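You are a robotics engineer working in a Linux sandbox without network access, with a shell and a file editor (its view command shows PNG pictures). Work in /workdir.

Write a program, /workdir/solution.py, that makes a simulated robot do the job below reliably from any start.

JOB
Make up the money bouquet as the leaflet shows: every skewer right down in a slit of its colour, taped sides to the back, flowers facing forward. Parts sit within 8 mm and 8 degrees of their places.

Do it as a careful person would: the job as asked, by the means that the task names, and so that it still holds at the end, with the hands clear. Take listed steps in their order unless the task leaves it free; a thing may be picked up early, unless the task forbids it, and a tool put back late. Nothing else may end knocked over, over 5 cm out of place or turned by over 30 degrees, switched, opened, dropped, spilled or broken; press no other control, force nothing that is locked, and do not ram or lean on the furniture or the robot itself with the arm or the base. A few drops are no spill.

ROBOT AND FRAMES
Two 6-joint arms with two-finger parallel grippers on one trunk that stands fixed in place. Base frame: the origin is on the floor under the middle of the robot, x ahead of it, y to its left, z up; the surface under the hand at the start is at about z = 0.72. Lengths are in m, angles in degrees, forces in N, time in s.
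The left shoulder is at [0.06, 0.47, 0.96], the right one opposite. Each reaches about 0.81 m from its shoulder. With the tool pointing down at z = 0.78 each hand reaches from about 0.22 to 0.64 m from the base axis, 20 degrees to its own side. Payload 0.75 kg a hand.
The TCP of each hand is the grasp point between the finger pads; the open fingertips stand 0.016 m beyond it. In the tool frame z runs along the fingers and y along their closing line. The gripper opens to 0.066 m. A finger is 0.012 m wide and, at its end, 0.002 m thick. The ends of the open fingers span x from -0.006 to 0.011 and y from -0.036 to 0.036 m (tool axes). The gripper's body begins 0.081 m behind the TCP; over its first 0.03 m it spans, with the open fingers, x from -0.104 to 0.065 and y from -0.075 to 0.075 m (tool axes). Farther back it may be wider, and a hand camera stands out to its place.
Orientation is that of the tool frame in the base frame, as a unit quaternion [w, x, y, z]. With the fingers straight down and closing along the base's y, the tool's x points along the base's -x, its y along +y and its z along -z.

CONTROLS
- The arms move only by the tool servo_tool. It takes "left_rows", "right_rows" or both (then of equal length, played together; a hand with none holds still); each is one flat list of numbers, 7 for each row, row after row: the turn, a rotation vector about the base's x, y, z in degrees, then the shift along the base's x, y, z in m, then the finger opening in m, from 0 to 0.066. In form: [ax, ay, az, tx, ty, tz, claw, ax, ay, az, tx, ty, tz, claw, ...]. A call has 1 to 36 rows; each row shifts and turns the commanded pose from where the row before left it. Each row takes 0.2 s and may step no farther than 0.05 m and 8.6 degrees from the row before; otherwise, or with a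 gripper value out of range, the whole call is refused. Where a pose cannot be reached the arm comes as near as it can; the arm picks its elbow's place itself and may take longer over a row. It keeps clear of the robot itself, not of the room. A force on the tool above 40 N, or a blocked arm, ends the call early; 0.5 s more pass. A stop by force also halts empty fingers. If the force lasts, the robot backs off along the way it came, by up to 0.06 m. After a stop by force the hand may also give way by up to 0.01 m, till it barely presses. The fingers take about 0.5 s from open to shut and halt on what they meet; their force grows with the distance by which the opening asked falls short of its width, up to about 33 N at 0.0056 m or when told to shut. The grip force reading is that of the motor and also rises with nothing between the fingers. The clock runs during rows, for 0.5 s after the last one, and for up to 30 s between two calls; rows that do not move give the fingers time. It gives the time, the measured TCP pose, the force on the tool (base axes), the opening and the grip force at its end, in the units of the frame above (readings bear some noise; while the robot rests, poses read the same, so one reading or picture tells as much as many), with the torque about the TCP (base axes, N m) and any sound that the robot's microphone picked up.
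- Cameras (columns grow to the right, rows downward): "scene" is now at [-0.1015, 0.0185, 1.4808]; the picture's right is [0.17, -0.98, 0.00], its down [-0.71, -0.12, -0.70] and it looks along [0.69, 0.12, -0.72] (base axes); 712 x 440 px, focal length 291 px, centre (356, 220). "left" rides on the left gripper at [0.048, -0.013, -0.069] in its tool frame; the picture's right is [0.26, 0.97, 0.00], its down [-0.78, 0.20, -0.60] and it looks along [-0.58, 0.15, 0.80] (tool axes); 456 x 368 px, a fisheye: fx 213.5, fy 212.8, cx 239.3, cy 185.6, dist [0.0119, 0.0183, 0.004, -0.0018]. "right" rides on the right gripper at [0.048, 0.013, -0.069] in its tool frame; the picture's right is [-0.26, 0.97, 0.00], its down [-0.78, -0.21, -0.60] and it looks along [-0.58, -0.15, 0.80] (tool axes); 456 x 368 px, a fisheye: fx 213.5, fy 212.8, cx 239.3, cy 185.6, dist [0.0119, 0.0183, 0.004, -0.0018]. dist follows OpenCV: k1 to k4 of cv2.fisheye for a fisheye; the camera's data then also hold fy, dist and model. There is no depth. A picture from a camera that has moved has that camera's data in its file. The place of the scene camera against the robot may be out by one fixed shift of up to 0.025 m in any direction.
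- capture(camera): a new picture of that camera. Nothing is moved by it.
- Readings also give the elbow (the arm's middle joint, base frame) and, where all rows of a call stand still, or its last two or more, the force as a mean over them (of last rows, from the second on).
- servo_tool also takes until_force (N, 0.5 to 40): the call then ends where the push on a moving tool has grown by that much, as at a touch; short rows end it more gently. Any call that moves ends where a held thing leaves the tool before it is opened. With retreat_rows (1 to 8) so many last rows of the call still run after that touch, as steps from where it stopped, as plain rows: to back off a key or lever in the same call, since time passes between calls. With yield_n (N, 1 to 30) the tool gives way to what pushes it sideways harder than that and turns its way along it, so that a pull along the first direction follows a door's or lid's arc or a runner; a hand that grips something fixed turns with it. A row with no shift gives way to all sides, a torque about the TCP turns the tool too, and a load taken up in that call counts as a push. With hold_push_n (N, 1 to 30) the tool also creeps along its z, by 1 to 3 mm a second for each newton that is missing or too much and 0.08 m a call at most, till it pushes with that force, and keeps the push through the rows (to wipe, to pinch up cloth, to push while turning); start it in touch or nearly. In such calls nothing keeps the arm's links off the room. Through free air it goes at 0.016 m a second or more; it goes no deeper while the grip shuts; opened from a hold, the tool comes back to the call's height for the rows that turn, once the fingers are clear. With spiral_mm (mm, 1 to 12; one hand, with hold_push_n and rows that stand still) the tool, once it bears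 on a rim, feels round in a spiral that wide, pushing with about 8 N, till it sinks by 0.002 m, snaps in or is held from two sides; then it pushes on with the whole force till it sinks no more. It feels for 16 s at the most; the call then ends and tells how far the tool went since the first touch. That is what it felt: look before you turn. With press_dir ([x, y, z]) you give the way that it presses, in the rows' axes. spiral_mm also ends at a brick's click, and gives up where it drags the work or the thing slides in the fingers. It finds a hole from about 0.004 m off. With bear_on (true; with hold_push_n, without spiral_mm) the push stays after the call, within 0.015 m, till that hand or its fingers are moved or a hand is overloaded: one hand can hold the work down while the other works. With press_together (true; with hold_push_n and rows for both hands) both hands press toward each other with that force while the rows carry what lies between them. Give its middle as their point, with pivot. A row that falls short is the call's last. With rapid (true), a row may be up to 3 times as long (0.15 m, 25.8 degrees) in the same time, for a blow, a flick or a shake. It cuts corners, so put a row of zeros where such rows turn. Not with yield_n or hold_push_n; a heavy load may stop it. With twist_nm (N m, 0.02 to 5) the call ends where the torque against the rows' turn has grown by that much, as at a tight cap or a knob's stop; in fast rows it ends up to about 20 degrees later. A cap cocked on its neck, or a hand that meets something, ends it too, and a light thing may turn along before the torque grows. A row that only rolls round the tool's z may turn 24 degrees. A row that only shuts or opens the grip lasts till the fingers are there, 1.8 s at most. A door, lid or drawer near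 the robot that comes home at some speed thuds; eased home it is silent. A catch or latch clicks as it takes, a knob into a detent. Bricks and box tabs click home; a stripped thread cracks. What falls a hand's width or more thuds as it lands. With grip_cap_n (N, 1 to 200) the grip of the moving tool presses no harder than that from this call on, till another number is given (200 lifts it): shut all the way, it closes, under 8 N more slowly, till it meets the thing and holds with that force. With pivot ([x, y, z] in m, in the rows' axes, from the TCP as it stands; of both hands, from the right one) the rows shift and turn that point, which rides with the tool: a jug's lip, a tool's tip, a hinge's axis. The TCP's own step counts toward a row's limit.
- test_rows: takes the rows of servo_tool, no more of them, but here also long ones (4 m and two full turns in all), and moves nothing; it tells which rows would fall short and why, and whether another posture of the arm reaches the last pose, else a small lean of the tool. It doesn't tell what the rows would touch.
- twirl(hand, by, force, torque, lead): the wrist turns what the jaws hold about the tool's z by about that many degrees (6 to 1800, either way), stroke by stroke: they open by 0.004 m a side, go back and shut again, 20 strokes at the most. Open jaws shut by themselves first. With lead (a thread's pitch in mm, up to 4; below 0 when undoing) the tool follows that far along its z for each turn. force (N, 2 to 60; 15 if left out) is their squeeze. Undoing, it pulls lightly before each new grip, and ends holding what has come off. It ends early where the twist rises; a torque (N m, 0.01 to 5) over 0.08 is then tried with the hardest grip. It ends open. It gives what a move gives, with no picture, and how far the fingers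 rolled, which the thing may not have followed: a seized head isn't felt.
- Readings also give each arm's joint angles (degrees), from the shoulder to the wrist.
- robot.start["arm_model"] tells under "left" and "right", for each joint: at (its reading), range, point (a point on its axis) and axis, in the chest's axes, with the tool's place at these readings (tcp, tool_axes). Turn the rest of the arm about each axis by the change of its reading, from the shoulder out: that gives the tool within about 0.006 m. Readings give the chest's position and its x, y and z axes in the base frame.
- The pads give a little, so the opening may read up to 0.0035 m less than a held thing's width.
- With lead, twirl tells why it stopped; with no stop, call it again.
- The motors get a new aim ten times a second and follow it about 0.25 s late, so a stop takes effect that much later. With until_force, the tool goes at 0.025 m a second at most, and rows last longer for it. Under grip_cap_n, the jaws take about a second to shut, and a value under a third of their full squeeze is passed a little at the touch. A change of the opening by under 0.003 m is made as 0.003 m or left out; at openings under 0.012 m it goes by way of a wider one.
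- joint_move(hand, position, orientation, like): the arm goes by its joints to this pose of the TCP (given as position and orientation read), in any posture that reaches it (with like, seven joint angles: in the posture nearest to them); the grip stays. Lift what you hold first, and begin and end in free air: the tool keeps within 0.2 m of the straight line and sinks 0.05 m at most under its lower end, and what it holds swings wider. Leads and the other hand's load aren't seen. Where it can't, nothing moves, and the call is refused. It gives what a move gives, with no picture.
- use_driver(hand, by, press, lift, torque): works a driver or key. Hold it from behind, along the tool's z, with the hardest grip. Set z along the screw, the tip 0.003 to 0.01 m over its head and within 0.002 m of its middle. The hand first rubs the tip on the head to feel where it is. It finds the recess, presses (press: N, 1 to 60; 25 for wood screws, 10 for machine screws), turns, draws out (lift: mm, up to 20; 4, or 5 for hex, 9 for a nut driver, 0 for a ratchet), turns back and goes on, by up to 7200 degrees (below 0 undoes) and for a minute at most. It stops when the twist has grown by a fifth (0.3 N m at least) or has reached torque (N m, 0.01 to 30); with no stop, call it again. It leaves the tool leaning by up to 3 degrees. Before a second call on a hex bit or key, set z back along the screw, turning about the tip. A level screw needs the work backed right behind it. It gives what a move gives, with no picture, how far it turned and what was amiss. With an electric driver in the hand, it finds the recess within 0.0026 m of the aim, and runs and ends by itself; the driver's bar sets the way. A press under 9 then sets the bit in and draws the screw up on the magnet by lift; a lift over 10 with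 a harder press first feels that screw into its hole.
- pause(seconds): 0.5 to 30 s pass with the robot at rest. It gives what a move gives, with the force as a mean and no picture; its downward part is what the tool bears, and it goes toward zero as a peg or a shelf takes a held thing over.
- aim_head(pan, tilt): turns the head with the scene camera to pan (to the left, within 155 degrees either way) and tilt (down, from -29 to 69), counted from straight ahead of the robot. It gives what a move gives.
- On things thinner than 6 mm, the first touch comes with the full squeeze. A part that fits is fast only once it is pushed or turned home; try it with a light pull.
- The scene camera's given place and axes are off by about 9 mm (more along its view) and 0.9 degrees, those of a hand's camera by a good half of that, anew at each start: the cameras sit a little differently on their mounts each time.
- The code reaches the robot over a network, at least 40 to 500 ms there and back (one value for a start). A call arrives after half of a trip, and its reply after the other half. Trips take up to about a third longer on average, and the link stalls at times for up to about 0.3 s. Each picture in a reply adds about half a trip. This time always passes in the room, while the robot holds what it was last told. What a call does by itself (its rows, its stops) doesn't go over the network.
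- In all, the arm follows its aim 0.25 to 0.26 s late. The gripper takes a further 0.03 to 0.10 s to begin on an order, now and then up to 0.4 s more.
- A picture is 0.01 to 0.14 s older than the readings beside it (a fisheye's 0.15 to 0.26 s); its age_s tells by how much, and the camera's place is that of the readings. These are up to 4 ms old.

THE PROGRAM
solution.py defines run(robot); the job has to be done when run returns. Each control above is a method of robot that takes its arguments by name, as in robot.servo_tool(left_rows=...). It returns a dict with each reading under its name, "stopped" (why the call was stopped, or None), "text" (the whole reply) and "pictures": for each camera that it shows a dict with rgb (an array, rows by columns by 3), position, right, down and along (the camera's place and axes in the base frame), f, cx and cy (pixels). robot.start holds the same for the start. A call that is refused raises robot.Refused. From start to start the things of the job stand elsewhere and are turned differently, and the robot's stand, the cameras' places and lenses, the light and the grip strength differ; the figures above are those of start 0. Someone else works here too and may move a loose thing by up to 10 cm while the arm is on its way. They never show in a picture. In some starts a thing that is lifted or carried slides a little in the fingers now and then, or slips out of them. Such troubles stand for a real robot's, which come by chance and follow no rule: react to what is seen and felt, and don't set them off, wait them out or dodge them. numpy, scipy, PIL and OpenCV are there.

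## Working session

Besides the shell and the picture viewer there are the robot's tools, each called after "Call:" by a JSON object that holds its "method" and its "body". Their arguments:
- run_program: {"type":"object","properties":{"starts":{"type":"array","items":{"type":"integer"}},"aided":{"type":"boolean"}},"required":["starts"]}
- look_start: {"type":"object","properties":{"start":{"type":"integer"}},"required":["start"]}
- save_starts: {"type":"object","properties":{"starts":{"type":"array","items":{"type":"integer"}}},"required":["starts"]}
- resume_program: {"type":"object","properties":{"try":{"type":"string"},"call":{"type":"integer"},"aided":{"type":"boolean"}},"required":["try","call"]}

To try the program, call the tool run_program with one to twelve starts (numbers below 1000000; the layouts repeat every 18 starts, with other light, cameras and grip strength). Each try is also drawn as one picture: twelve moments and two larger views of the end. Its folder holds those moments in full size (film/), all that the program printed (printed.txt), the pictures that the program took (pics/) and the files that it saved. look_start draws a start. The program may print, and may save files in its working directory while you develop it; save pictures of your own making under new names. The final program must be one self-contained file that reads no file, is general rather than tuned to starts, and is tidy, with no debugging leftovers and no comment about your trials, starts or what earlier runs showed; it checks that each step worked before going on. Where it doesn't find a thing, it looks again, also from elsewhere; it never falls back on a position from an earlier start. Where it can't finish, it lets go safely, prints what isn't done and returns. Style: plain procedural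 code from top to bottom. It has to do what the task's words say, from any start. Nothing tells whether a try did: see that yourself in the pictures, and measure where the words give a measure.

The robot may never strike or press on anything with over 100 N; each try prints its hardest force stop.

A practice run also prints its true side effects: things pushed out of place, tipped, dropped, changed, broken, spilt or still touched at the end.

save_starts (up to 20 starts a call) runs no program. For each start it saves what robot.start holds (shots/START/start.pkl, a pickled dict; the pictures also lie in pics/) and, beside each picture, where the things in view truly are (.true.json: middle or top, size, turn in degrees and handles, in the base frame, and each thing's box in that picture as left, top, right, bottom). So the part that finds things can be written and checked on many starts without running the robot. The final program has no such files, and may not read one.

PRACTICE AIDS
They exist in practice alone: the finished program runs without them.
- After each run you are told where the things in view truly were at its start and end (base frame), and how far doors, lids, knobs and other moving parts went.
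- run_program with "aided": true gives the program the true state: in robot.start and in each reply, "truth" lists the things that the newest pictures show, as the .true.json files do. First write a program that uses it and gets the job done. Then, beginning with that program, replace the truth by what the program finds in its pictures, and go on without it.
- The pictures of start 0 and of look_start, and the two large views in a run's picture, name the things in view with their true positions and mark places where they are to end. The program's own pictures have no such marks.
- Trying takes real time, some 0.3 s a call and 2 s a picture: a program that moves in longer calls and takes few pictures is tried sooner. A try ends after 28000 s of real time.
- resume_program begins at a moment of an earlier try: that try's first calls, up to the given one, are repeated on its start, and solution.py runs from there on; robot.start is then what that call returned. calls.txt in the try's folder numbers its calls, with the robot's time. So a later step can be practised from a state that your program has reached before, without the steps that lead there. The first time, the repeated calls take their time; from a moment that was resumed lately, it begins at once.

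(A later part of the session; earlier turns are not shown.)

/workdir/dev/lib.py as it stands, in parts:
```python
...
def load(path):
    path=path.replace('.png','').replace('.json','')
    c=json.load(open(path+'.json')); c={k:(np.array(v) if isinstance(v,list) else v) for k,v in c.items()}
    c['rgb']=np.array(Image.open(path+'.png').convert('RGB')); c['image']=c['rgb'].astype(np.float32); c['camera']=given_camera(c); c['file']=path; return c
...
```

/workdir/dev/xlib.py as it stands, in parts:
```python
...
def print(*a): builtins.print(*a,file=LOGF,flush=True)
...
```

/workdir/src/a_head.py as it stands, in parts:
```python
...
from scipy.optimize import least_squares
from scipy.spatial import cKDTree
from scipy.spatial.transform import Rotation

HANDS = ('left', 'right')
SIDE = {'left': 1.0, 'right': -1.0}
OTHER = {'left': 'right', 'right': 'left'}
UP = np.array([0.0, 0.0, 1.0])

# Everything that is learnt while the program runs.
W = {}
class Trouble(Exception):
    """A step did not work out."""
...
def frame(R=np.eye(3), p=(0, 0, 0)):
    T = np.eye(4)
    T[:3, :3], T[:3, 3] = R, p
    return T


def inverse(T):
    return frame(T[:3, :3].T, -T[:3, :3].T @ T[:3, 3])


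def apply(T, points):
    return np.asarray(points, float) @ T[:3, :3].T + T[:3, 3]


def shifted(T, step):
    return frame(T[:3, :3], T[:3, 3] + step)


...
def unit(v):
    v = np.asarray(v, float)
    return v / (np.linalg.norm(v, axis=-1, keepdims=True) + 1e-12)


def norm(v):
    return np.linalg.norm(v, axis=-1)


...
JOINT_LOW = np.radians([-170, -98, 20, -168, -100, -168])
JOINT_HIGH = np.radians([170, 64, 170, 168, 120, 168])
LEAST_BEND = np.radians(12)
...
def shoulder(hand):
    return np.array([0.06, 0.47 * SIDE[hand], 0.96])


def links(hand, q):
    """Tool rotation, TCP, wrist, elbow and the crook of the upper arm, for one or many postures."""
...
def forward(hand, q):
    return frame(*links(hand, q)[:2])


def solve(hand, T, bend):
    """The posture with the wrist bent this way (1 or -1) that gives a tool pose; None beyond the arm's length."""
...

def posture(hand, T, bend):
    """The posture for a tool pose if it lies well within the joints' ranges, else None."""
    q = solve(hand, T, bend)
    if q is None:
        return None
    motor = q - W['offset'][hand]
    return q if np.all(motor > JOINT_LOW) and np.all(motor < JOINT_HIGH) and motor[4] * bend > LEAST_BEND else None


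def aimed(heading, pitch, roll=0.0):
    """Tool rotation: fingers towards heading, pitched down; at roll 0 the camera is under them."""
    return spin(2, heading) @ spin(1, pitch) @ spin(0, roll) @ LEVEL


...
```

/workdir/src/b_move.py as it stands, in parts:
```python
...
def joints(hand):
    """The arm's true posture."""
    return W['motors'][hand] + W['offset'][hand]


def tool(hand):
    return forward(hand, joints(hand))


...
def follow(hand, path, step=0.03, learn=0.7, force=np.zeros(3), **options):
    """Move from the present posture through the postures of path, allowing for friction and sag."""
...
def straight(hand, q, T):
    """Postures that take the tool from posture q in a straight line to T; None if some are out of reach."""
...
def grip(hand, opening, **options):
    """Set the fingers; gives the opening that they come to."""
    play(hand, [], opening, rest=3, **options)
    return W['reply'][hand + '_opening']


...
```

```bash
cd /workdir; ls start0 start0/pics shots/0 shots/0/pics runs/015_start0 runs/015_start0/pics; cat runs/015_start0/log.txt | cut -c1-220; cat dev/mont.py; python3 -c "
import json
t=json.load(open('shots/0/pics/000_scene.true.json'))
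for x in (t if isinstance(t,list) else t['things']): print(x)
"
```

```text
runs/015_start0:
calls.txt
film
film.png
log.txt
pics
printed.txt
rec.pkl
solution.py

runs/015_start0/pics:
000_left.json
000_left.png
000_right.json
000_right.png
000_scene.json
000_scene.png
022_left.json
022_left.png
029_left.json
029_left.png
032_left.json
032_left.png
034_left.json
034_left.png
036_left.json
036_left.png
039_left.json
039_left.png
041_left.json
041_left.png
043_left.json
043_left.png
046_left.json
046_left.png
048_left.json
048_left.png
051_left.json
051_left.png
072_left.json
072_left.png
075_left.json
075_left.png
078_left.json
078_left.png
080_left.json
080_left.png
082_left.json
082_left.png
085_left.json
085_left.png
093_right.json
093_right.png
097_right.json
097_right.png
101_right.json
101_right.png
105_scene.json
105_scene.png
108_right.json
108_right.png
109_scene.json
109_scene.png
111_left.json
111_left.png
113_left.json
113_left.png
115_left.json
115_left.png
116_right.json
116_right.png

shots/0:
pics
start.pkl

shots/0/pics:
000_left.json
000_left.png
000_left.true.json
000_right.json
000_right.png
000_right.true.json
000_scene.json
000_scene.png
000_scene.true.json

start0:
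pics

start0/pics:
000_left.json
000_left.png
000_right.json
000_right.png
000_scene.json
000_scene.png
grip 0.0034
  mv l t 39.1 to [545.   18.6 891.3] err [-0.   0.9  0.6] [ 0.2 -0.1 -0.1] F [-4.0, 5.1, 0.4] w 0.0034  
plate 0 [-0. -0.  0.]
  mv l t 41.8 to [541.1  18.7 875.7] err [ 0.7 -0.3 -2.8] [0.2 0.1 0.2] F [0.6, 0.0, 1.2] w 0.0034  
  mv l t 44.0 to [541.1  18.7 875.7] err [-0.2  0.7  0.9] [-0.1 -0.2 -0.2] F [0.0, -0.1, 1.7] w 0.0034  
  mv l t 46.0 to [541.1  18.7 875.7] err [-0.3 -0.3  0.6] [ 0.   0.2 -0.1] F [0.0, -0.9, 0.4] w 0.0034  
  mv l t 48.0 to [541.1  18.7 875.7] err [-1.8  0.5 -1.2] [ 0.2 -0.  -0. ] F [0.7, -0.6, 1.0] w 0.0034  
  mv l t 50.2 to [541.1  18.7 875.7] err [0.7 0.6 0.3] [0.  0.  0.2] F [-0.3, 1.2, 1.1] w 0.0034  
  mv l t 52.3 to [538.9  18.7 867. ] err [ 1.  -1.   2.1] [ 0.1 -0.3  0. ] F [0.8, -0.1, 3.5] w 0.0032  
depth 0.005 [ 0.8 -0.8 -2.7] ('banknote', [0.554, 0.017, 0.913], -89.0, 15, [0.793, 1.033]) [551.4  19.4 918.6]
  mv l t 54.4 to [537.3  18.7 860.2] err [-0.7 -1.2 -4.1] [ 0.7 -0.3 -0.5] F [1.2, -1.2, 6.9] w 0.0032  
depth 0.012 [  0.7  -0.2 -16.2] ('banknote', [0.552, 0.016, 0.901], -90.0, 16, [0.781, 1.021]) [547.9  18.6 905.6]
  mv l t 56.3 to [535.6  18.7 853.4] err [ 1.  -0.7  2.5] [ 0.3 -0.  -0.3] F [2.6, -3.4, 2.1] w 0.0032  
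depth 0.019 [  0.4  -0.3 -16.4] ('banknote', [0.552, 0.017, 0.901], -90.0, 16, [0.781, 1.021]) [548.2  19.4 905.3]
  mv l t 58.4 to [533.9  18.7 846.6] err [ 3.3 -1.4  8.1] [ 0.5 -1.1 -1.1] F [-2.2, 2.7, 12.9] w 0.0032  
depth 0.026000000000000002 [  2.7  -0.4 -17.3] ('banknote', [0.553, 0.015, 0.9], -91.0, 16, [0.78, 1.02]) [547.9  18.4 904.4]
  mv l t 60.6 to [532.2  18.7 839.8] err [ 4.7 -1.6 14.2] [ 0.3 -1.7 -1. ] F [-1.3, 1.0, 17.2] w 0.0029  
depth 0.033 [  3.3  -0.9 -18. ] ('banknote', [0.553, 0.015, 0.899], -91.0, 17, [0.779, 1.019]) [547.1  18.4 903.8]
  mv l t 63.2 to [530.5  18.7 833. ] err [ 7.6 -1.6 17.9] [ 0.2 -1.9 -0.9] F [0.4, 0.8, 17.3] w 0.0025  
depth 0.04 [  5.5  -1.  -20.7] ('banknote', [0.553, 0.016, 0.899], -91.0, 17, [0.779, 1.019]) [548.2  18.5 900.7]
  mv l t 66.4 to [528.8  18.7 826.3] err [ 9.3 -1.2 21.3] [-0.3 -2.2 -0.5] F [0.1, 0.1, 19.6] w 0.0021  
depth 0.047 [  6.7  -1.5 -24. ] ('banknote', [0.552, 0.017, 0.898], -90.0, 16, [0.779, 1.018]) [547.8  19.4 897.4]
open ('banknote', [0.543, 0.019, 0.885], -90.0, 14, [0.764, 1.005])
  mv l t 71.1 to [479.2  13.2 864. ] err [ 0.9 -0.4 -0.4] [ 0.2 -0.1  0.2] F [2.1, -4.8, -2.6] w 0.0202  
away ('banknote', [0.542, 0.02, 0.885], -90.0, 13, [0.764, 1.005])
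grip 0.0032
  mv l t 106.9 to [535.   64.  888.2] err [ 2.7 -1.2  1.4] [ 0.  -0.2 -0.2] F [-2.5, 2.1, 1.2] w 0.0029  
plate 0 [-0.  0.  0.]
  mv l t 109.5 to [531.6  59.7 873.1] err [ 1.   1.5 -2.6] [ 0.2 -0.1  0.1] F [-0.4, -0.6, 1.6] w 0.0029  
  mv l t 111.7 to [531.6  59.7 873.1] err [-0.   0.2  0. ] [-0. -0.  0.] F [0.1, -0.7, 1.2] w 0.0029  
  mv l t 113.9 to [530.   57.5 865.6] err [3.1 1.3 3.7] [-0.  -0.2  0.2] F [-3.2, 4.9, 2.6] w 0.0029  
depth 0.004 [ 2.5 -0.   0.4] ('banknote', [0.545, 0.073, 0.915], -84.0, 19, [0.791, 1.039]) [542.2  74.7 917.6]
  mv l t 116.2 to [527.9  54.9 856.2] err [-3.4 -0.1 -6.4] [ 0.   0.9 -0. ] F [0.3, -1.2, 1.7] w 0.0029  
depth 0.014 [ -3.    1.8 -20.7] ('banknote', [0.536, 0.072, 0.895], -87.0, 21, [0.771, 1.02]) [534.6  70.6 897.9]
open ('banknote', [0.537, 0.071, 0.891], -86.0, 22, [0.767, 1.015])
  mv l t 121.2 to [480.   63.4 887.1] err [-0.5  0.5 -0.5] [-0.2  0.4  0.4] F [2.3, -3.3, -1.9] w 0.0199  
away ('banknote', [0.537, 0.071, 0.891], -86.0, 22, [0.767, 1.015])
90 [ 0.3  0.6  1.3  0.3  1.2 -1.4]
  mv r t 140.6 to [ 538. -280.  889.] err [-0.3 -1.5 -0.1] [0.  0.1 0.2] F [0.9, 0.7, 2.5] w 0.0351  
  mv r t 142.6 to [ 538. -280.  889.] err [ 0.2  0.8 -1.8] [0.  0.1 0. ] F [-1.4, -0.6, 0.5] w 0.0351  
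grip 0.0126 8.9
0.0126 8.8
  mv r t 151.0 to [ 538. -280.  929.] err [ 2.9  2.7 14.7] [ 0.7 -1.5  0.1] F [1.2, 0.2, -2.7] w 0.012  
  mv r t 155.0 to [ 538. -280. 1089.] err [0.4 1.5 2.6] [ 0.  -0.1  0.3] F [-6.6, -1.4, -2.9] w 0.012  
('green cr', [0.538, -0.282, 1.015], -88.0, 3, [0.931, 1.098]) [ 539.2 -279.4 1014.6]
  mv r t 158.3 to [ 400.2  -79.1 1070. ] err [-0.9 -3.   1.3] [-0.2 -0.1 -0.3] F [4.1, 3.3, 0.8] w 0.012  
  mv r t 160.9 to [ 400.2  -29.1 1020. ] err [-0.6  1.2 -1.1] [-0.2 -0.1 -0.2] F [-3.7, -4.4, -1.8] w 0.012  
('green cr', [0.396, -0.03, 0.941], -108.0, 3, [0.857, 1.025]) [399.5 -29.1 941.9]
  mv l t 164.4 to [342.6  -8.1 963.7] err [-0.2 -4.7 -1.9] [ 0.  -0.2  0.1] F [-2.1, 2.4, 0.8] w 0.0199  
  mv l t 166.7 to [375.2 -20.1 943.8] err [-3.8 -2.3 -0.7] [ 0.1 -0.1 -0.7] F [-2.9, 4.6, 0.8] w 0.0199  
  mv l t 168.9 to [399.6 -29.1 928.9] err [2.7 1.4 0.8] [-0.2 -0.1 -0. ] F [-2.0, 3.8, 0.6] w 0.0199  
import sys
from PIL import Image, ImageDraw
def mont(files,out,cols=3,scale=1,rot=False,crop=None):
    ims=[]
    for f in files:
        im=Image.open(f).convert('RGB')
        if crop: im=im.crop(crop)
        if rot and 'scene' not in f: im=im.rotate(180)
        if scale!=1: im=im.resize((int(im.width*scale),int(im.height*scale)),Image.BICUBIC)
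        ImageDraw.Draw(im).text((2,2),f.split('/')[-1],fill=(255,255,0))
        ims.append(im)
    w=max(i.width for i in ims); h=max(i.height for i in ims)
    M=Image.new('RGB',(w*cols,h*((len(ims)+cols-1)//cols)))
    for i,im in enumerate(ims): M.paste(im,((i%cols)*w,(i//cols)*h))
    M.save(out)
if __name__=='__main__':
    import argparse
    a=argparse.ArgumentParser(); a.add_argument('f',nargs='+'); a.add_argument('-o',default='/workdir/pics/z.png'); a.add_argument('-c',type=int,default=3); a.add_argument('-s',type=float,default=1); a.add_argument('-r',action='store_true'); a.add_argument('--crop')
    a=a.parse_args(); mont(a.f,a.o,a.c,a.s,a.r,tuple(map(int,a.crop.split(','))) if a.crop else None)
{'name': 'banknote on a skewer', 'centre': [0.342, 0.255, 0.849], 'size': [0.065, 0.004, 0.246], 'yaw': -90.0, 'tilt': 1, 'foot_top_z': [0.726, 0.972], 'box': [285, 215, 318, 267]}
{'name': 'banknote on a skewer', 'centre': [0.402, 0.3, 0.849], 'size': [0.065, 0.004, 0.246], 'yaw': -90.0, 'tilt': 1, 'foot_top_z': [0.726, 0.972], 'box': [276, 196, 304, 234]}
{'name': 'banknote on a skewer', 'centre': [0.462, 0.255, 0.849], 'size': [0.065, 0.004, 0.246], 'yaw': -90.0, 'tilt': 1, 'foot_top_z': [0.726, 0.972], 'box': [301, 184, 329, 236]}
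{'name': 'banknote on a skewer', 'centre': [0.522, 0.3, 0.849], 'size': [0.065, 0.004, 0.246], 'yaw': -90.0, 'tilt': 1, 'foot_top_z': [0.726, 0.972], 'box': [294, 169, 316, 206]}
{'name': 'banknote on a skewer', 'centre': [0.582, 0.255, 0.849], 'size': [0.065, 0.004, 0.246], 'yaw': -90.0, 'tilt': 1, 'foot_top_z': [0.726, 0.972], 'box': [314, 166, 336, 210]}
{'name': 'yellow wafers on a skewer', 'centre': [0.577, -0.205, 0.82], 'size': [0.05, 0.015, 0.189], 'yaw': -90.0, 'tilt': 1, 'foot_top_z': [0.726, 0.915], 'box': [464, 193, 489, 226]}
{'name': 'green crackers on a skewer', 'centre': [0.538, -0.28, 0.809], 'size': [0.05, 0.015, 0.167], 'yaw': -90.0, 'tilt': 1, 'foot_top_z': [0.726, 0.893], 'box': [491, 209, 519, 239]}
{'name': 'purple sweet on a skewer', 'centre': [0.497, -0.205, 0.818], 'size': [0.036, 0.015, 0.185], 'yaw': -90.0, 'tilt': 1, 'foot_top_z': [0.726, 0.911], 'box': [467, 210, 492, 245]}
{'name': 'blue greeting on a skewer', 'centre': [0.464, -0.28, 0.792], 'size': [0.058, 0.004, 0.132], 'yaw': -90.0, 'tilt': 1, 'foot_top_z': [0.726, 0.858], 'box': [493, 236, 518, 259]}
{'name': 'black owl on a skewer', 'centre': [0.424, -0.205, 0.798], 'size': [0.031, 0.004, 0.145], 'yaw': -90.0, 'tilt': 1, 'foot_top_z': [0.726, 0.871], 'box': [470, 241, 489, 267]}
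{'name': 'red silk daisy', 'centre': [0.286, -0.156, 0.728], 'size': [0.04, 0.016, 0.12], 'yaw': 157.0, 'tilt': 90, 'foot_top_z': [0.72, 0.736], 'box': [432, 297, 477, 323]}
{'name': 'orange silk daisy', 'centre': [0.34, -0.103, 0.728], 'size': [0.04, 0.016, 0.12], 'yaw': -139.0, 'tilt': 90, 'foot_top_z': [0.72, 0.736], 'box': [415, 280, 450, 304]}
{'name': 'wrapped foot with marked slits', 'centre': [0.535, 0.02, 0.868], 'size': [0.417, 0.223, 0.272], 'yaw': -90.0, 'tilt': 0, 'foot_top_z': [0.732, 1.004], 'box': [333, 144, 472, 254]}
{'name': 'pink thank-you topper', 'centre': [0.426, 0.456, 0.78], 'size': [0.062, 0.005, 0.109], 'yaw': -90.0, 'tilt': 1, 'foot_top_z': [0.725, 0.836], 'box': [242, 219, 263, 239]}
{'name': 'purple sweet carton', 'centre': [0.32, 0.46, 0.755], 'size': [0.038, 0.016, 0.07], 'yaw': -90.0, 'tilt': 0, 'foot_top_z': [0.72, 0.79], 'box': [230, 254, 251, 273]}
{'name': 'purple sweet carton', 'centre': [0.32, 0.53, 0.755], 'size': [0.038, 0.016, 0.07], 'yaw': -90.0, 'tilt': 0, 'foot_top_z': [0.72, 0.79], 'box': [208, 251, 230, 270]}
```

View /workdir/start0/pics/000_scene.png

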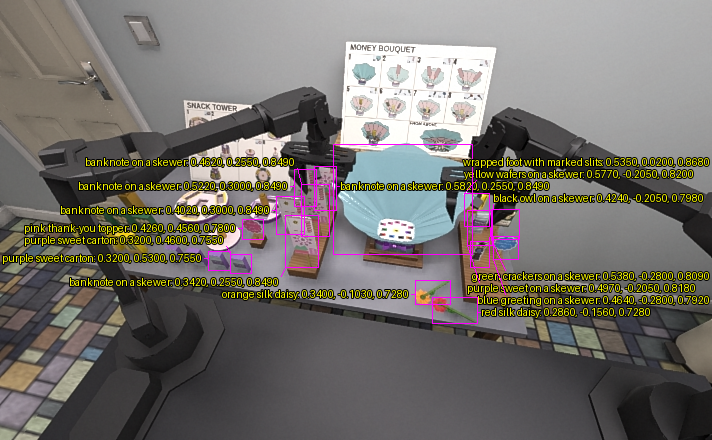

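```bash
cd /workdir; P=runs/015_start0/pics; python3 dev/mont.py -r -c 4 $P/022_left.png $P/029_left.png $P/051_left.png $P/085_left.png $P/093_right.png $P/097_right.png $P/101_right.png $P/108_right.png $P/111_left.png $P/113_left.png $P/115_left.png $P/116_right.png
```

```text
(no output)
```

View /workdir/pics/z.png

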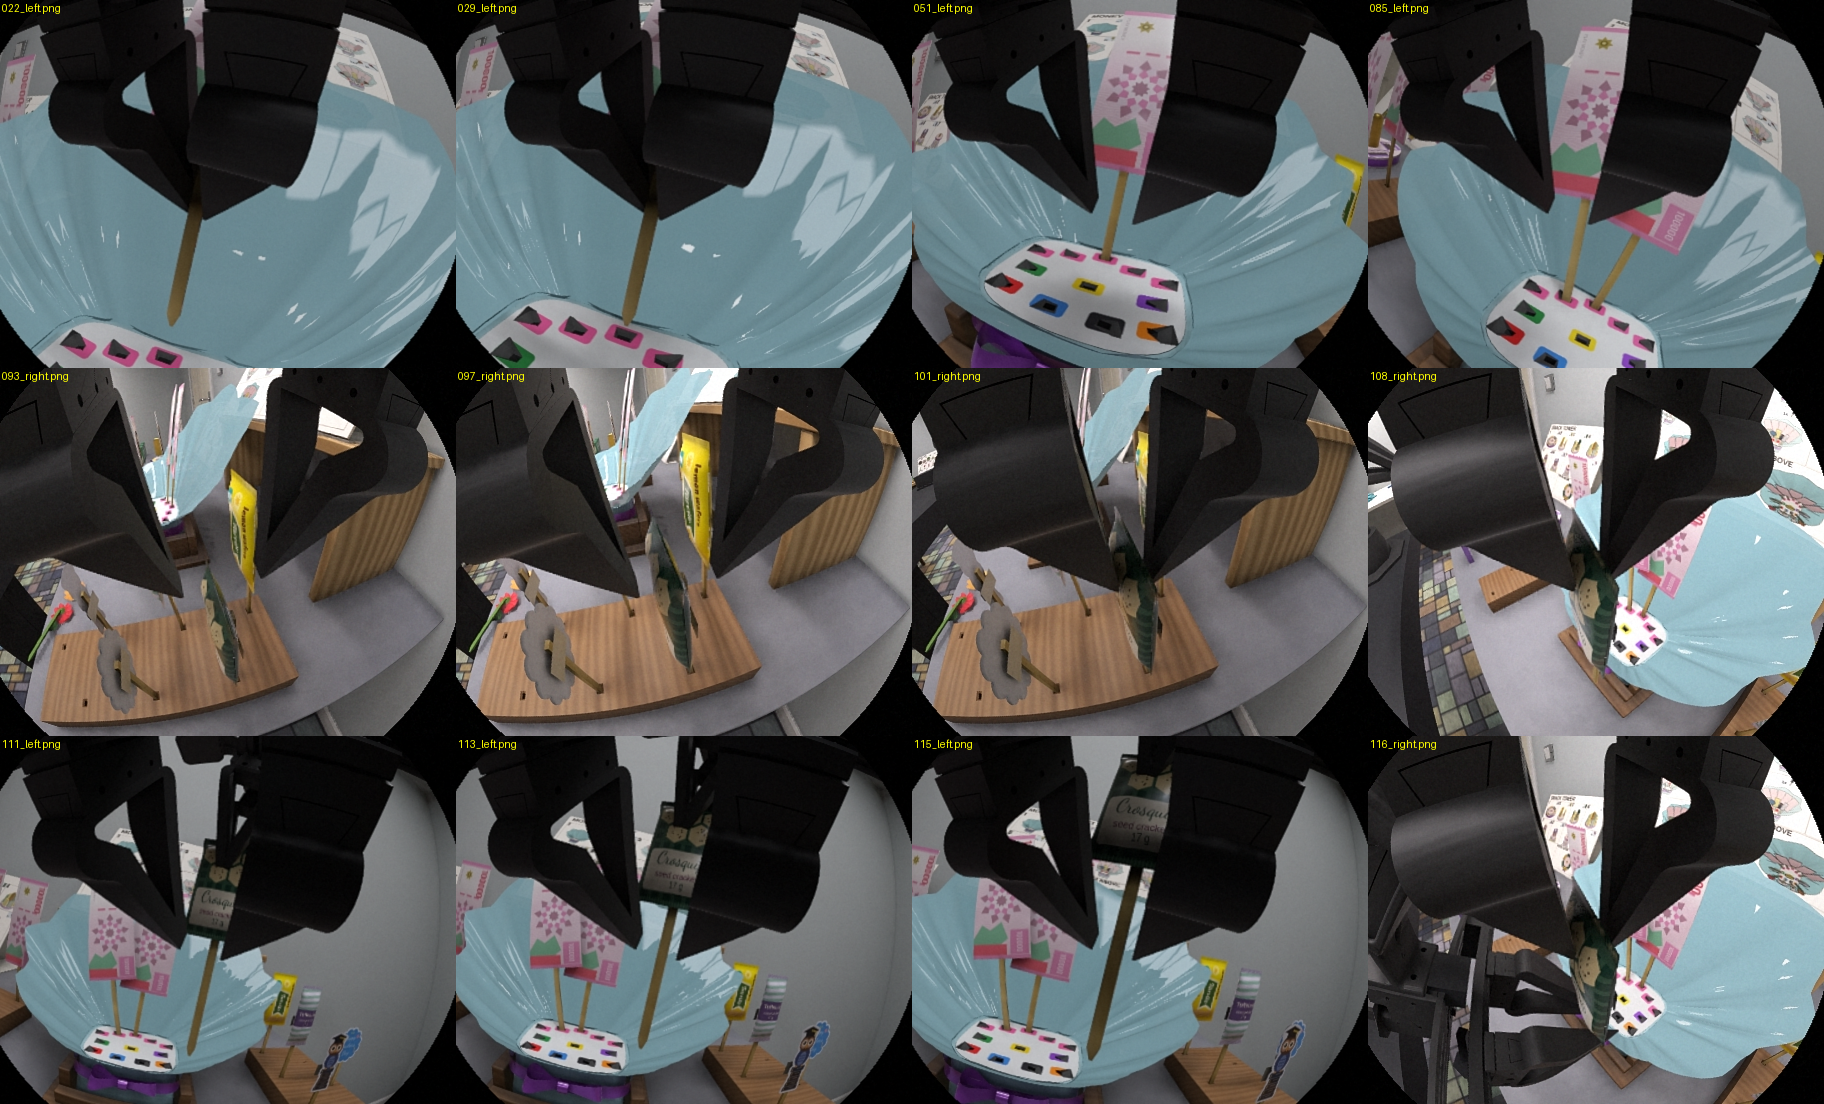

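```bash
cd /workdir; ls runs/010_start0/pics/*.png | wc -l; python3 dev/mont.py -r -c 4 $(ls runs/010_start0/pics/*.png | grep -v /000_ | grep -v scene | head -16)
```

```text
33
```

View /workdir/pics/z.png

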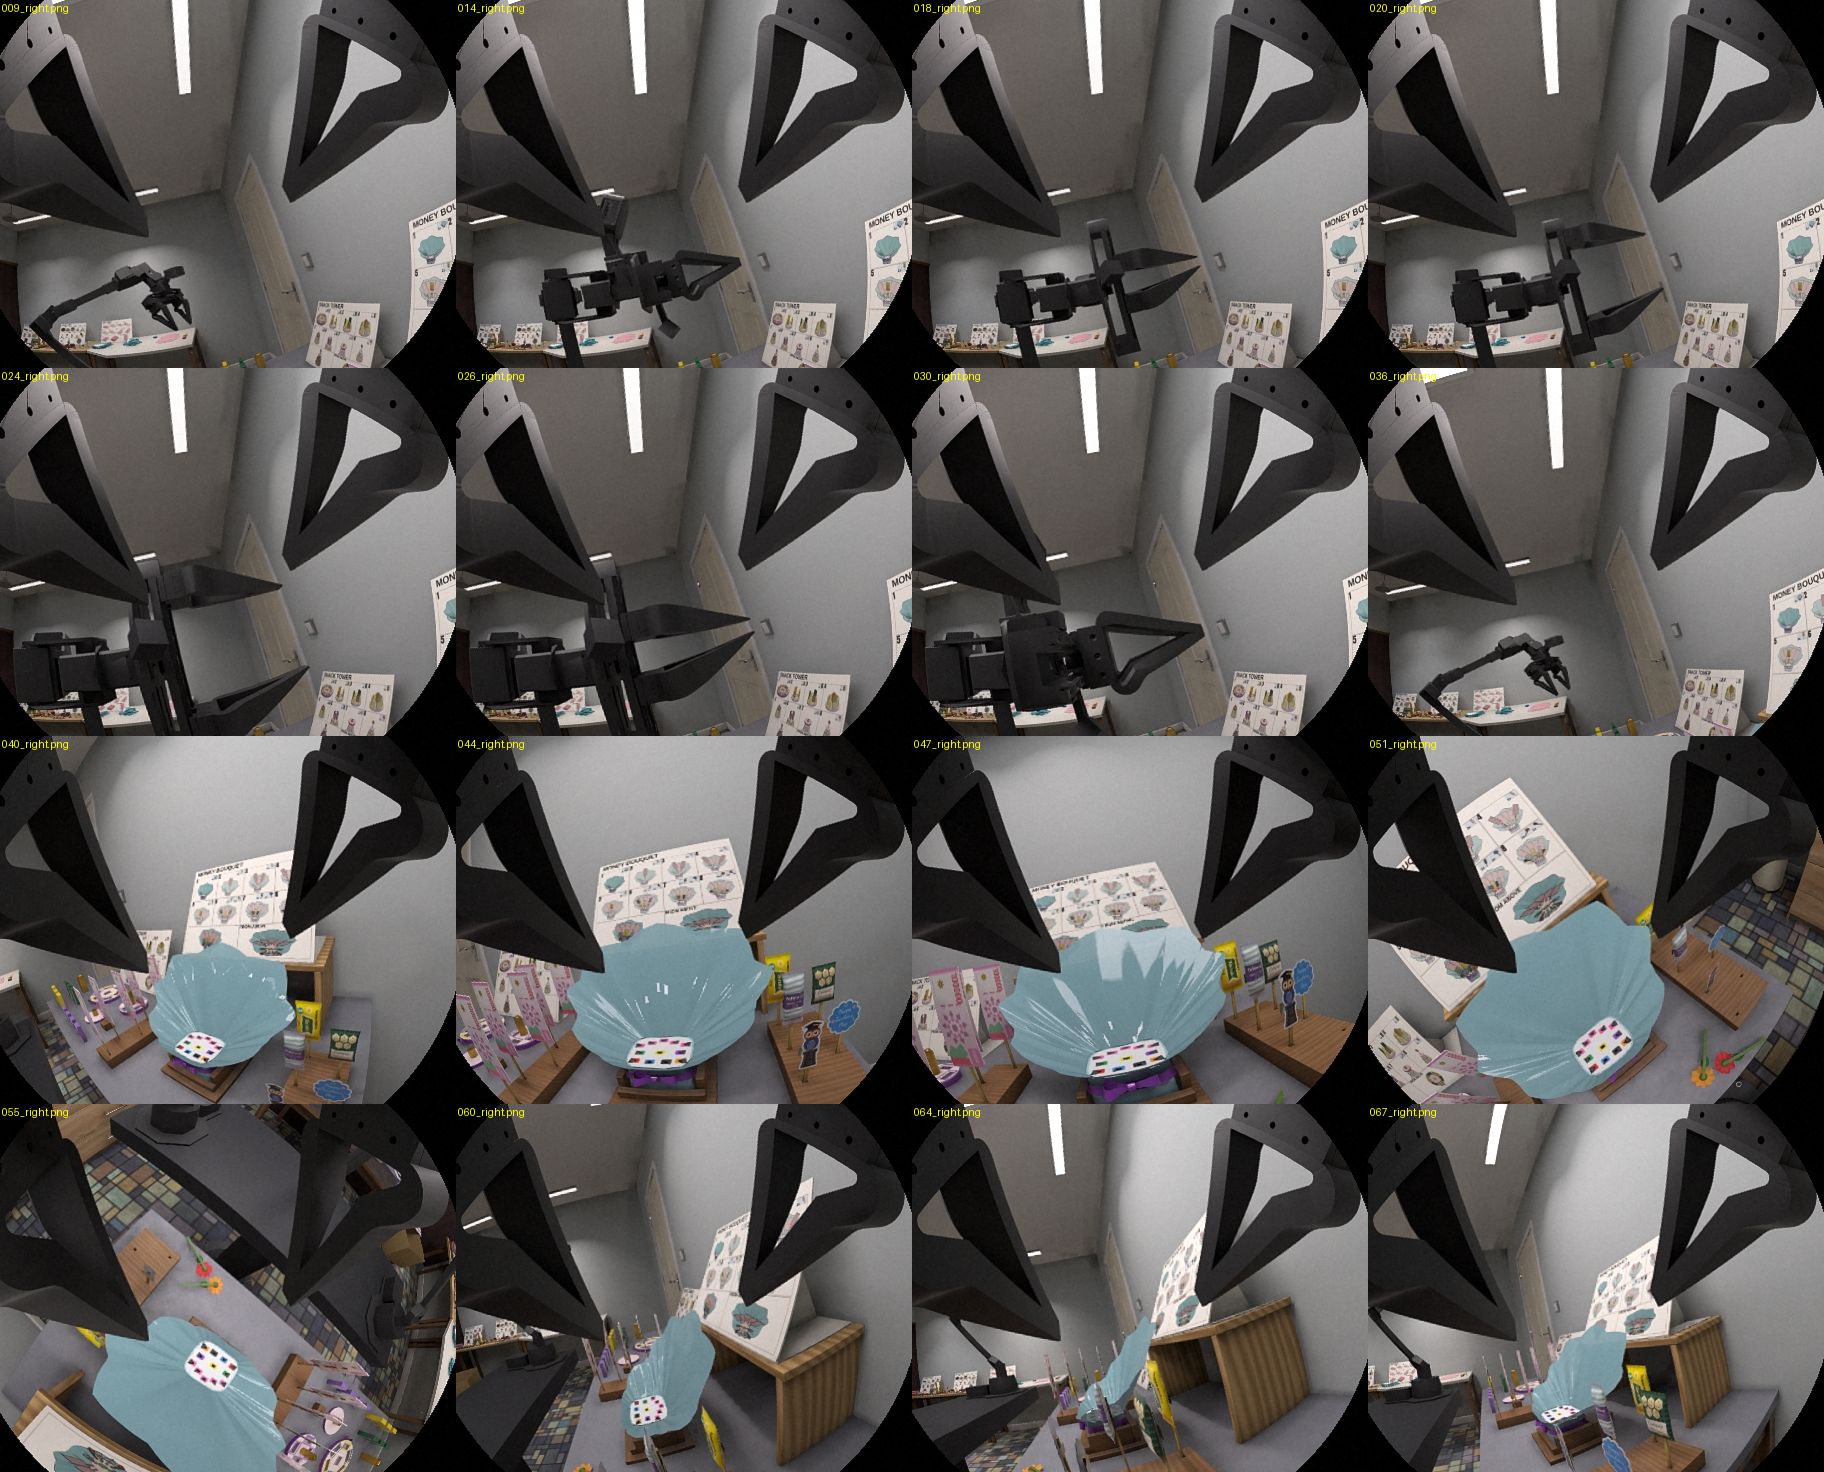

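```bash
cd /workdir; cat > src/d_room.py <<'EOF'


# ---------------------------------------------------------------- what stands in the way

# A part's frame has its origin at the skewer's point, z up the skewer and x towards the taped side.
# Each kind: its slit's colour, then length, start of the body, the body's width and its thickness.
KINDS = {'note': ('pink', 0.246, 0.094, 0.065, 0.004), 'wafers': ('yellow', 0.189, 0.092, 0.05, 0.015),
         'crackers': ('green', 0.167, 0.094, 0.05, 0.015), 'sweet': ('purple', 0.185, 0.094, 0.036, 0.015),
         'owl': ('black', 0.145, 0.062, 0.031, 0.004), 'greeting': ('blue', 0.132, 0.074, 0.058, 0.004),
         'red daisy': ('red', 0.12, 0.08, 0.04, 0.016), 'orange daisy': ('orange', 0.12, 0.08, 0.04, 0.016)}
STICK_HALF = np.array([0.0015, 0.003])
SLIT_DEPTH, RACK_DEPTH = 0.036, 0.029
TABLE_DROP, RACK_DROP = 0.08, 0.045
WRAP_RIM = np.array([(160, 0, 204), (152, 41, 194), (143, 83, 179), (138, 138, 174), (129, 168, 168), (105, 182, 137),
                     (81, 196, 107), (66, 208, 92), (50, 192, 79), (22, 167, 56), (0, 161, 50), (-19, 147, 46),
                     (-34, 125, 37), (-47, 82, 20), (-57, 50, 16), (-59, 0, 12)]) / 1000


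def wrap_points():
    """The wrap's paper, which runs from the plate's edge out to its rim."""
    rim = np.array([np.interp(np.linspace(0, 15, 91), range(16), column) for column in WRAP_RIM.T]).T
    way = unit(rim * (1, 0.75, 0))
    edge = way / (((way[:, :1] / 0.042) ** 4 + (way[:, 1:2] / 0.057) ** 4) ** 0.25) + (0.004, 0, 0)
    half = np.concatenate([np.linspace(a, b, int(norm(b - a) / 0.005) + 2) for a, b in zip(edge, rim)])
    return np.vstack([half, half * (1, -1, 1)])


WRAP = cKDTree(wrap_points())


def box(T, low, high):
    return T @ frame(p=np.add(low, high) / 2), np.subtract(high, low) / 2


def part_boxes(kind, T):
    _, length, body, width, thickness = KINDS[kind]
    return [box(T, (*-STICK_HALF, 0), (*STICK_HALF, body)),
            box(T, (STICK_HALF[0] - thickness, -width / 2, body), (STICK_HALF[0], width / 2, length))]


def part_balls(kind, T):
    """Balls (x, y, z, radius) that fill a part."""
    _, length, body, width, thickness = KINDS[kind]
    r = thickness / 2 + 0.002
    balls = [(0, 0, z, 0.003) for z in np.arange(0.003, body, 0.014)]
    balls += [(STICK_HALF[0] - thickness / 2, y, z, r) for y in np.linspace(r - width / 2, width / 2 - r, int(width / 0.02) + 2)
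              for z in np.linspace(body + r, length - r, int((length - body) / 0.02) + 2)]
    return np.c_[apply(T, np.array(balls)[:, :3]), np.array(balls)[:, 3]]


def hand_balls(hand, claw):
    """Balls that fill the gripper, in the tool's frame."""
    balls = []
    for z, low, high, r in ((15, -3, 10, 2.2), (8, -5.5, 11.5, 3.4), (0, -8, 13, 4.8), (-10, -12.5, 16, 7),
                            (-21, -17, 19, 9), (-33, -23, 23, 12), (-49, -29, 32, 16), (-68, -24, 24, 16)):
        balls += [(x, side * (claw * 500 + r), z, r) for side in (-1, 1)
                  for x in np.linspace(low + r, high - r, 3 if z > -30 else 2)]
    balls += [(x, y, -88, 15) for x in (-9, 9) for y in np.linspace(-63, 63, 6)]
    balls += [(54, -13 * SIDE[hand], -80, 16), (34, -13 * SIDE[hand], -86, 11), (-55, 0, -122, 15), (0, 0, -122, 37),
              (0, 0, -158, 37)] + [(x, y, -117, 20) for x in (-84, -103) for y in (-6, 6)]
    return np.array(balls) / 1000


def arm_balls(hand, q, claw, load=None):
    """Centres and radii of the balls that fill an arm, and what it holds, at each of some postures."""
    R, tcp, wrist, elbow, crook = links(hand, np.atleast_2d(q))
    balls = hand_balls(hand, claw) if load is None else np.vstack([hand_balls(hand, claw), load])
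    arm = [wrist + (elbow - wrist) * t for t in np.linspace(0, 1, 7)]
    arm += [crook + (shoulder(hand) - crook) * t for t in (0, 0.2, 0.4)]
    centres = np.concatenate([np.stack(arm, 1), balls[:, :3] @ R.transpose(0, 2, 1) + tcp[:, None]], 1)
    return centres, np.r_[0.045, np.full(5, 0.042), np.full(4, 0.05), balls[:, 3]]


def held(hand):
    return next((part for part in W['parts'] if part['hand'] == hand), None)


def pose_of(part):
    return tool(part['hand']) @ part['hold'] if part['hand'] else part['pose']


def load_of(hand):
    part = held(hand)
    return part and part_balls(part['kind'], part['hold'])


def furniture():
    """Boxes for the robot's deck and posts, the table, the foot in its cradle, and all that is behind and beside."""
    plate, base = W['plate'], np.eye(4)
    boxes = [box(base, (-1, -1, 0), (0.17, 1, 0.83)), box(base, (-0.3, -0.15, 0), (0.03, 0.15, 1.7)),
             box(plate, (-1, -2, -1), (1, 2, -TABLE_DROP)), box(plate, (-0.04, -0.06, -0.1), (0.048, 0.06, 0)),
             box(plate, (-0.07, -0.094, -0.1), (0.07, 0.094, -0.02)), box(plate, (0.245, -0.26, -0.1), (1, 2, 0.42))]
    boxes += [box(frame(p=shoulder(hand)), (-0.06, -0.06, -0.2), (0.06, 0.06, 0)) for hand in HANDS]
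    return boxes + W['racks']


def surroundings(hand=None, without=None, other=None):
    """The obstacles: furniture, parts but for one, and the other arm (as it stands, or given as balls)."""
    boxes = furniture()
    for part in W['parts']:
        if part is not without and (not part['hand'] or hand and part['hand'] != hand):
            boxes += part_boxes(part['kind'], pose_of(part))
    if hand and other is None:
        other = arm_balls(OTHER[hand], joints(OTHER[hand]), W['reply'][OTHER[hand] + '_opening'])
    return obstacles(boxes, other, True)


def obstacles(boxes, arm=None, wrap=False):
    frames = np.array([inverse(T)[:3] for T, _ in boxes]).transpose(1, 0, 2).reshape(-1, 4)
    return np.float32(frames.T), np.float32([half for _, half in boxes]).T.ravel(), arm, wrap


def distance(points, scene):
    """How far points are from the nearest obstacle (at least as far as 0.1 m is told as 0.1 m)."""
    frames, halves, arm, wrap = scene
    flat = np.float32(points).reshape(-1, 3)
    outside = np.maximum(abs(flat @ frames[:3] + frames[3]) - halves, 0) ** 2
    d = np.minimum(np.sqrt(outside.reshape(len(flat), 3, -1).sum(1).min(1)), 0.1)
    if wrap:
        d = np.minimum(d, WRAP.query(apply(inverse(W['plate']), flat), distance_upper_bound=0.075)[0])
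    if arm is not None:
        d = np.minimum(d, (cdist(flat, arm[0][0]) - arm[1]).min(1))
    return d.reshape(np.shape(points)[:-1])


def clearance(hand, q, scene, claw, load=None):
    centres, radii = arm_balls(hand, q, claw, load)
    return (distance(centres, scene) - radii).min(1)


def hand_clearance(hand, poses, scene, claw):
    balls = hand_balls(hand, claw)
    return (distance(np.array([apply(T, balls[:, :3]) for T in poses]), scene) - balls[:, 3]).min()


# ---------------------------------------------------------------- finding a way

JOINT_REACH = np.array([0.55, 0.55, 0.45, 0.18, 0.25, 0.12])


def find_path(hand, goal, margin=0.025):
    """Postures that lead to the goal clear of all obstacles; None if no way is found."""
    start, scene, claw, load = joints(hand), surroundings(hand), W['reply'][hand + '_opening'], load_of(hand)
    at_ends = clearance(hand, [start, goal], scene, claw, load)

    def free(q):
        room = np.minimum(*[c + 0.2 * np.maximum(norm((q - end) * JOINT_REACH) - 0.01, 0) - 0.002
                            for c, end in zip(at_ends, (start, goal))])
        return clearance(hand, q, scene, claw, load) > np.minimum(room, margin)

    def passable(a, b):
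        q = np.linspace(a, b, int(norm((b - a) * JOINT_REACH) / 0.012) + 3)
        return free(q[2::5]).all() and free(q).all()

    nodes = [start, goal]
    for q in (start, goal):
        T = forward(hand, q)
        for step in (0.06 * UP, 0.15 * UP, -0.06 * T[:3, 2], (-0.06, 0, 0.03), (-0.1, 0, 0.12), 0.1 * (UP - T[:3, 2])):
            nodes.append(posture(hand, shifted(T, step), np.sign(q[4])))
    nodes, known = [q for q in nodes if q is not None], {}
    for spread in (0.12, 0.25, 0.4, 0.6):
        extra = start + (goal - start) * RANDOM.random((120, 1)) + RANDOM.normal(size=(120, 6)) * spread * (1, 1, 1, 1.5, 1.5, 1.5)
        extra = extra[in_range(hand, extra) & (links(hand, extra)[1][:, 0] > 0.15)]
        nodes += list(extra[free(extra)][:45]) if len(extra) else []
        Q = np.array(nodes)
        step = abs(Q[:, None] - Q)
        cost = norm(step * JOINT_REACH) + 0.03
        cost[(Q[:, None, 4] * Q[:, 4] < 0) & (step[..., 4] < 0.4 * step[..., [3, 5]].max(2))] = 0
        for (i, j), good in known.items():
            cost[i, j] = cost[j, i] = cost[i, j] * good
        for _ in range(120):
            before = dijkstra(cost, indices=1, return_predecessors=True)[1]
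            if before[0] < 0:
                break
            way = [0]
            while way[-1] != 1:
                way.append(before[way[-1]])
            for i, j in zip(way, way[1:]):
                if (i, j) not in known:
                    known[i, j] = passable(Q[i], Q[j])
                if not known[i, j]:
                    cost[i, j] = cost[j, i] = 0
                    break
            else:
                return list(Q[way[1:]])
    return None


def travel(hand, goal):
    """Take the arm to a posture round the obstacles."""
    for margin in (0.025, 0.015, 0.012):
        path = find_path(hand, goal, margin)
        if path is None:
            continue
        stops = [q for q in path[:-1] for _ in range(2)] + [goal]
        if follow(hand, stops, 0.025) and abs(joints(hand) - goal).max() < 0.1:
            return
    raise Trouble('no free way for the %s arm' % hand)
EOF
python3 - <<'EOF'
import re
s=open('/workdir/src/a_head.py').read()
s=s.replace("from scipy.spatial import cKDTree\n","from scipy.sparse.csgraph import dijkstra\nfrom scipy.spatial import cKDTree\nfrom scipy.spatial.distance import cdist\n")
s=s.replace("UP = np.array([0.0, 0.0, 1.0])\n","UP = np.array([0.0, 0.0, 1.0])\nRANDOM = np.random.default_rng(1)\n")
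a=s.index("def posture("); b=s.index("def aimed(")
s=s[:a]+'''def in_range(hand, q):
    """Whether postures lie well within the joints' ranges, with the wrist not straight."""
    motor = q - W['offset'][hand]
    return np.all((motor > JOINT_LOW) & (motor < JOINT_HIGH), -1) & (abs(motor[..., 4]) > LEAST_BEND)


def posture(hand, T, bend):
    """The posture for a tool pose, or None if the arm cannot take it."""
    q = solve(hand, T, bend)
    return q if q is not None and in_range(hand, q) and (q[4] - W['offset'][hand][4]) * bend > 0 else None


'''+s[b:]
open('/workdir/src/a_head.py','w').write(s)
EOF
cat truths.txt | head -30 | cut -c1-250; ls shots/7/pics
```

```text
--- 0
   banknote on a skewer [0.342, 0.255, 0.849] [0.065, 0.004, 0.246] -90.0 1 [0.726, 0.972]
   banknote on a skewer [0.402, 0.3, 0.849] [0.065, 0.004, 0.246] -90.0 1 [0.726, 0.972]
   banknote on a skewer [0.462, 0.255, 0.849] [0.065, 0.004, 0.246] -90.0 1 [0.726, 0.972]
   banknote on a skewer [0.522, 0.3, 0.849] [0.065, 0.004, 0.246] -90.0 1 [0.726, 0.972]
   banknote on a skewer [0.582, 0.255, 0.849] [0.065, 0.004, 0.246] -90.0 1 [0.726, 0.972]
   yellow wafers on a skewer [0.577, -0.205, 0.82] [0.05, 0.015, 0.189] -90.0 1 [0.726, 0.915]
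   green crackers on a skewer [0.538, -0.28, 0.809] [0.05, 0.015, 0.167] -90.0 1 [0.726, 0.893]
   purple sweet on a skewer [0.497, -0.205, 0.818] [0.036, 0.015, 0.185] -90.0 1 [0.726, 0.911]
   blue greeting on a skewer [0.464, -0.28, 0.792] [0.058, 0.004, 0.132] -90.0 1 [0.726, 0.858]
   black owl on a skewer [0.424, -0.205, 0.798] [0.031, 0.004, 0.145] -90.0 1 [0.726, 0.871]
   red silk daisy [0.286, -0.156, 0.728] [0.04, 0.016, 0.12] 157.0 90 [0.72, 0.736]
   orange silk daisy [0.34, -0.103, 0.728] [0.04, 0.016, 0.12] -139.0 90 [0.72, 0.736]
   wrapped foot with marked slits [0.535, 0.02, 0.868] [0.417, 0.223, 0.272] -90.0 0 [0.732, 1.004]
   pink thank-you topper [0.426, 0.456, 0.78] [0.062, 0.005, 0.109] -90.0 1 [0.725, 0.836]
--- 1
   banknote on a skewer [0.392, 0.155, 0.849] [0.065, 0.004, 0.246] -90.0 1 [0.726, 0.972]
   banknote on a skewer [0.452, 0.2, 0.849] [0.065, 0.004, 0.246] -90.0 1 [0.726, 0.972]
   banknote on a skewer [0.512, 0.155, 0.849] [0.065, 0.004, 0.246] -90.0 1 [0.726, 0.972]
   banknote on a skewer [0.572, 0.2, 0.849] [0.065, 0.004, 0.246] -90.0 1 [0.726, 0.972]
   banknote on a skewer [0.632, 0.155, 0.849] [0.065, 0.004, 0.246] -90.0 1 [0.726, 0.972]
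   yellow wafers on a skewer [0.627, -0.305, 0.82] [0.05, 0.015, 0.189] -90.0 1 [0.726, 0.915]
   green crackers on a skewer [0.588, -0.38, 0.809] [0.05, 0.015, 0.167] -90.0 1 [0.726, 0.893]
   purple sweet on a skewer [0.547, -0.305, 0.818] [0.036, 0.015, 0.185] -90.0 1 [0.726, 0.911]
   blue greeting on a skewer [0.514, -0.38, 0.792] [0.058, 0.004, 0.132] -90.0 1 [0.726, 0.858]
   black owl on a skewer [0.474, -0.305, 0.798] [0.031, 0.004, 0.145] -90.0 1 [0.726, 0.871]
   red silk daisy [0.425, -0.176, 0.728] [0.04, 0.016, 0.12] -11.0 90 [0.72, 0.736]
   orange silk daisy [0.353, -0.079, 0.728] [0.04, 0.016, 0.12] -118.0 90 [0.72, 0.736]
   pink thank-you topper [0.476, 0.356, 0.78] [0.062, 0.005, 0.109] -90.0 1 [0.725, 0.836]
   wrapped foot with marked slits [0.585, -0.08, 0.868] [0.417, 0.223, 0.272] -90.0 0 [0.732, 1.004]
000_left.json
000_left.png
000_left.true.json
000_right.json
000_right.png
000_right.true.json
000_scene.json
000_scene.png
000_scene.true.json
```

```bash
cd /workdir; python3 dev/mont.py -r -c 4 $(ls runs/010_start0/pics/*.png | grep -v /000_ | grep -v scene | tail -n +17 | head -12)
```

```text
(no output)
```

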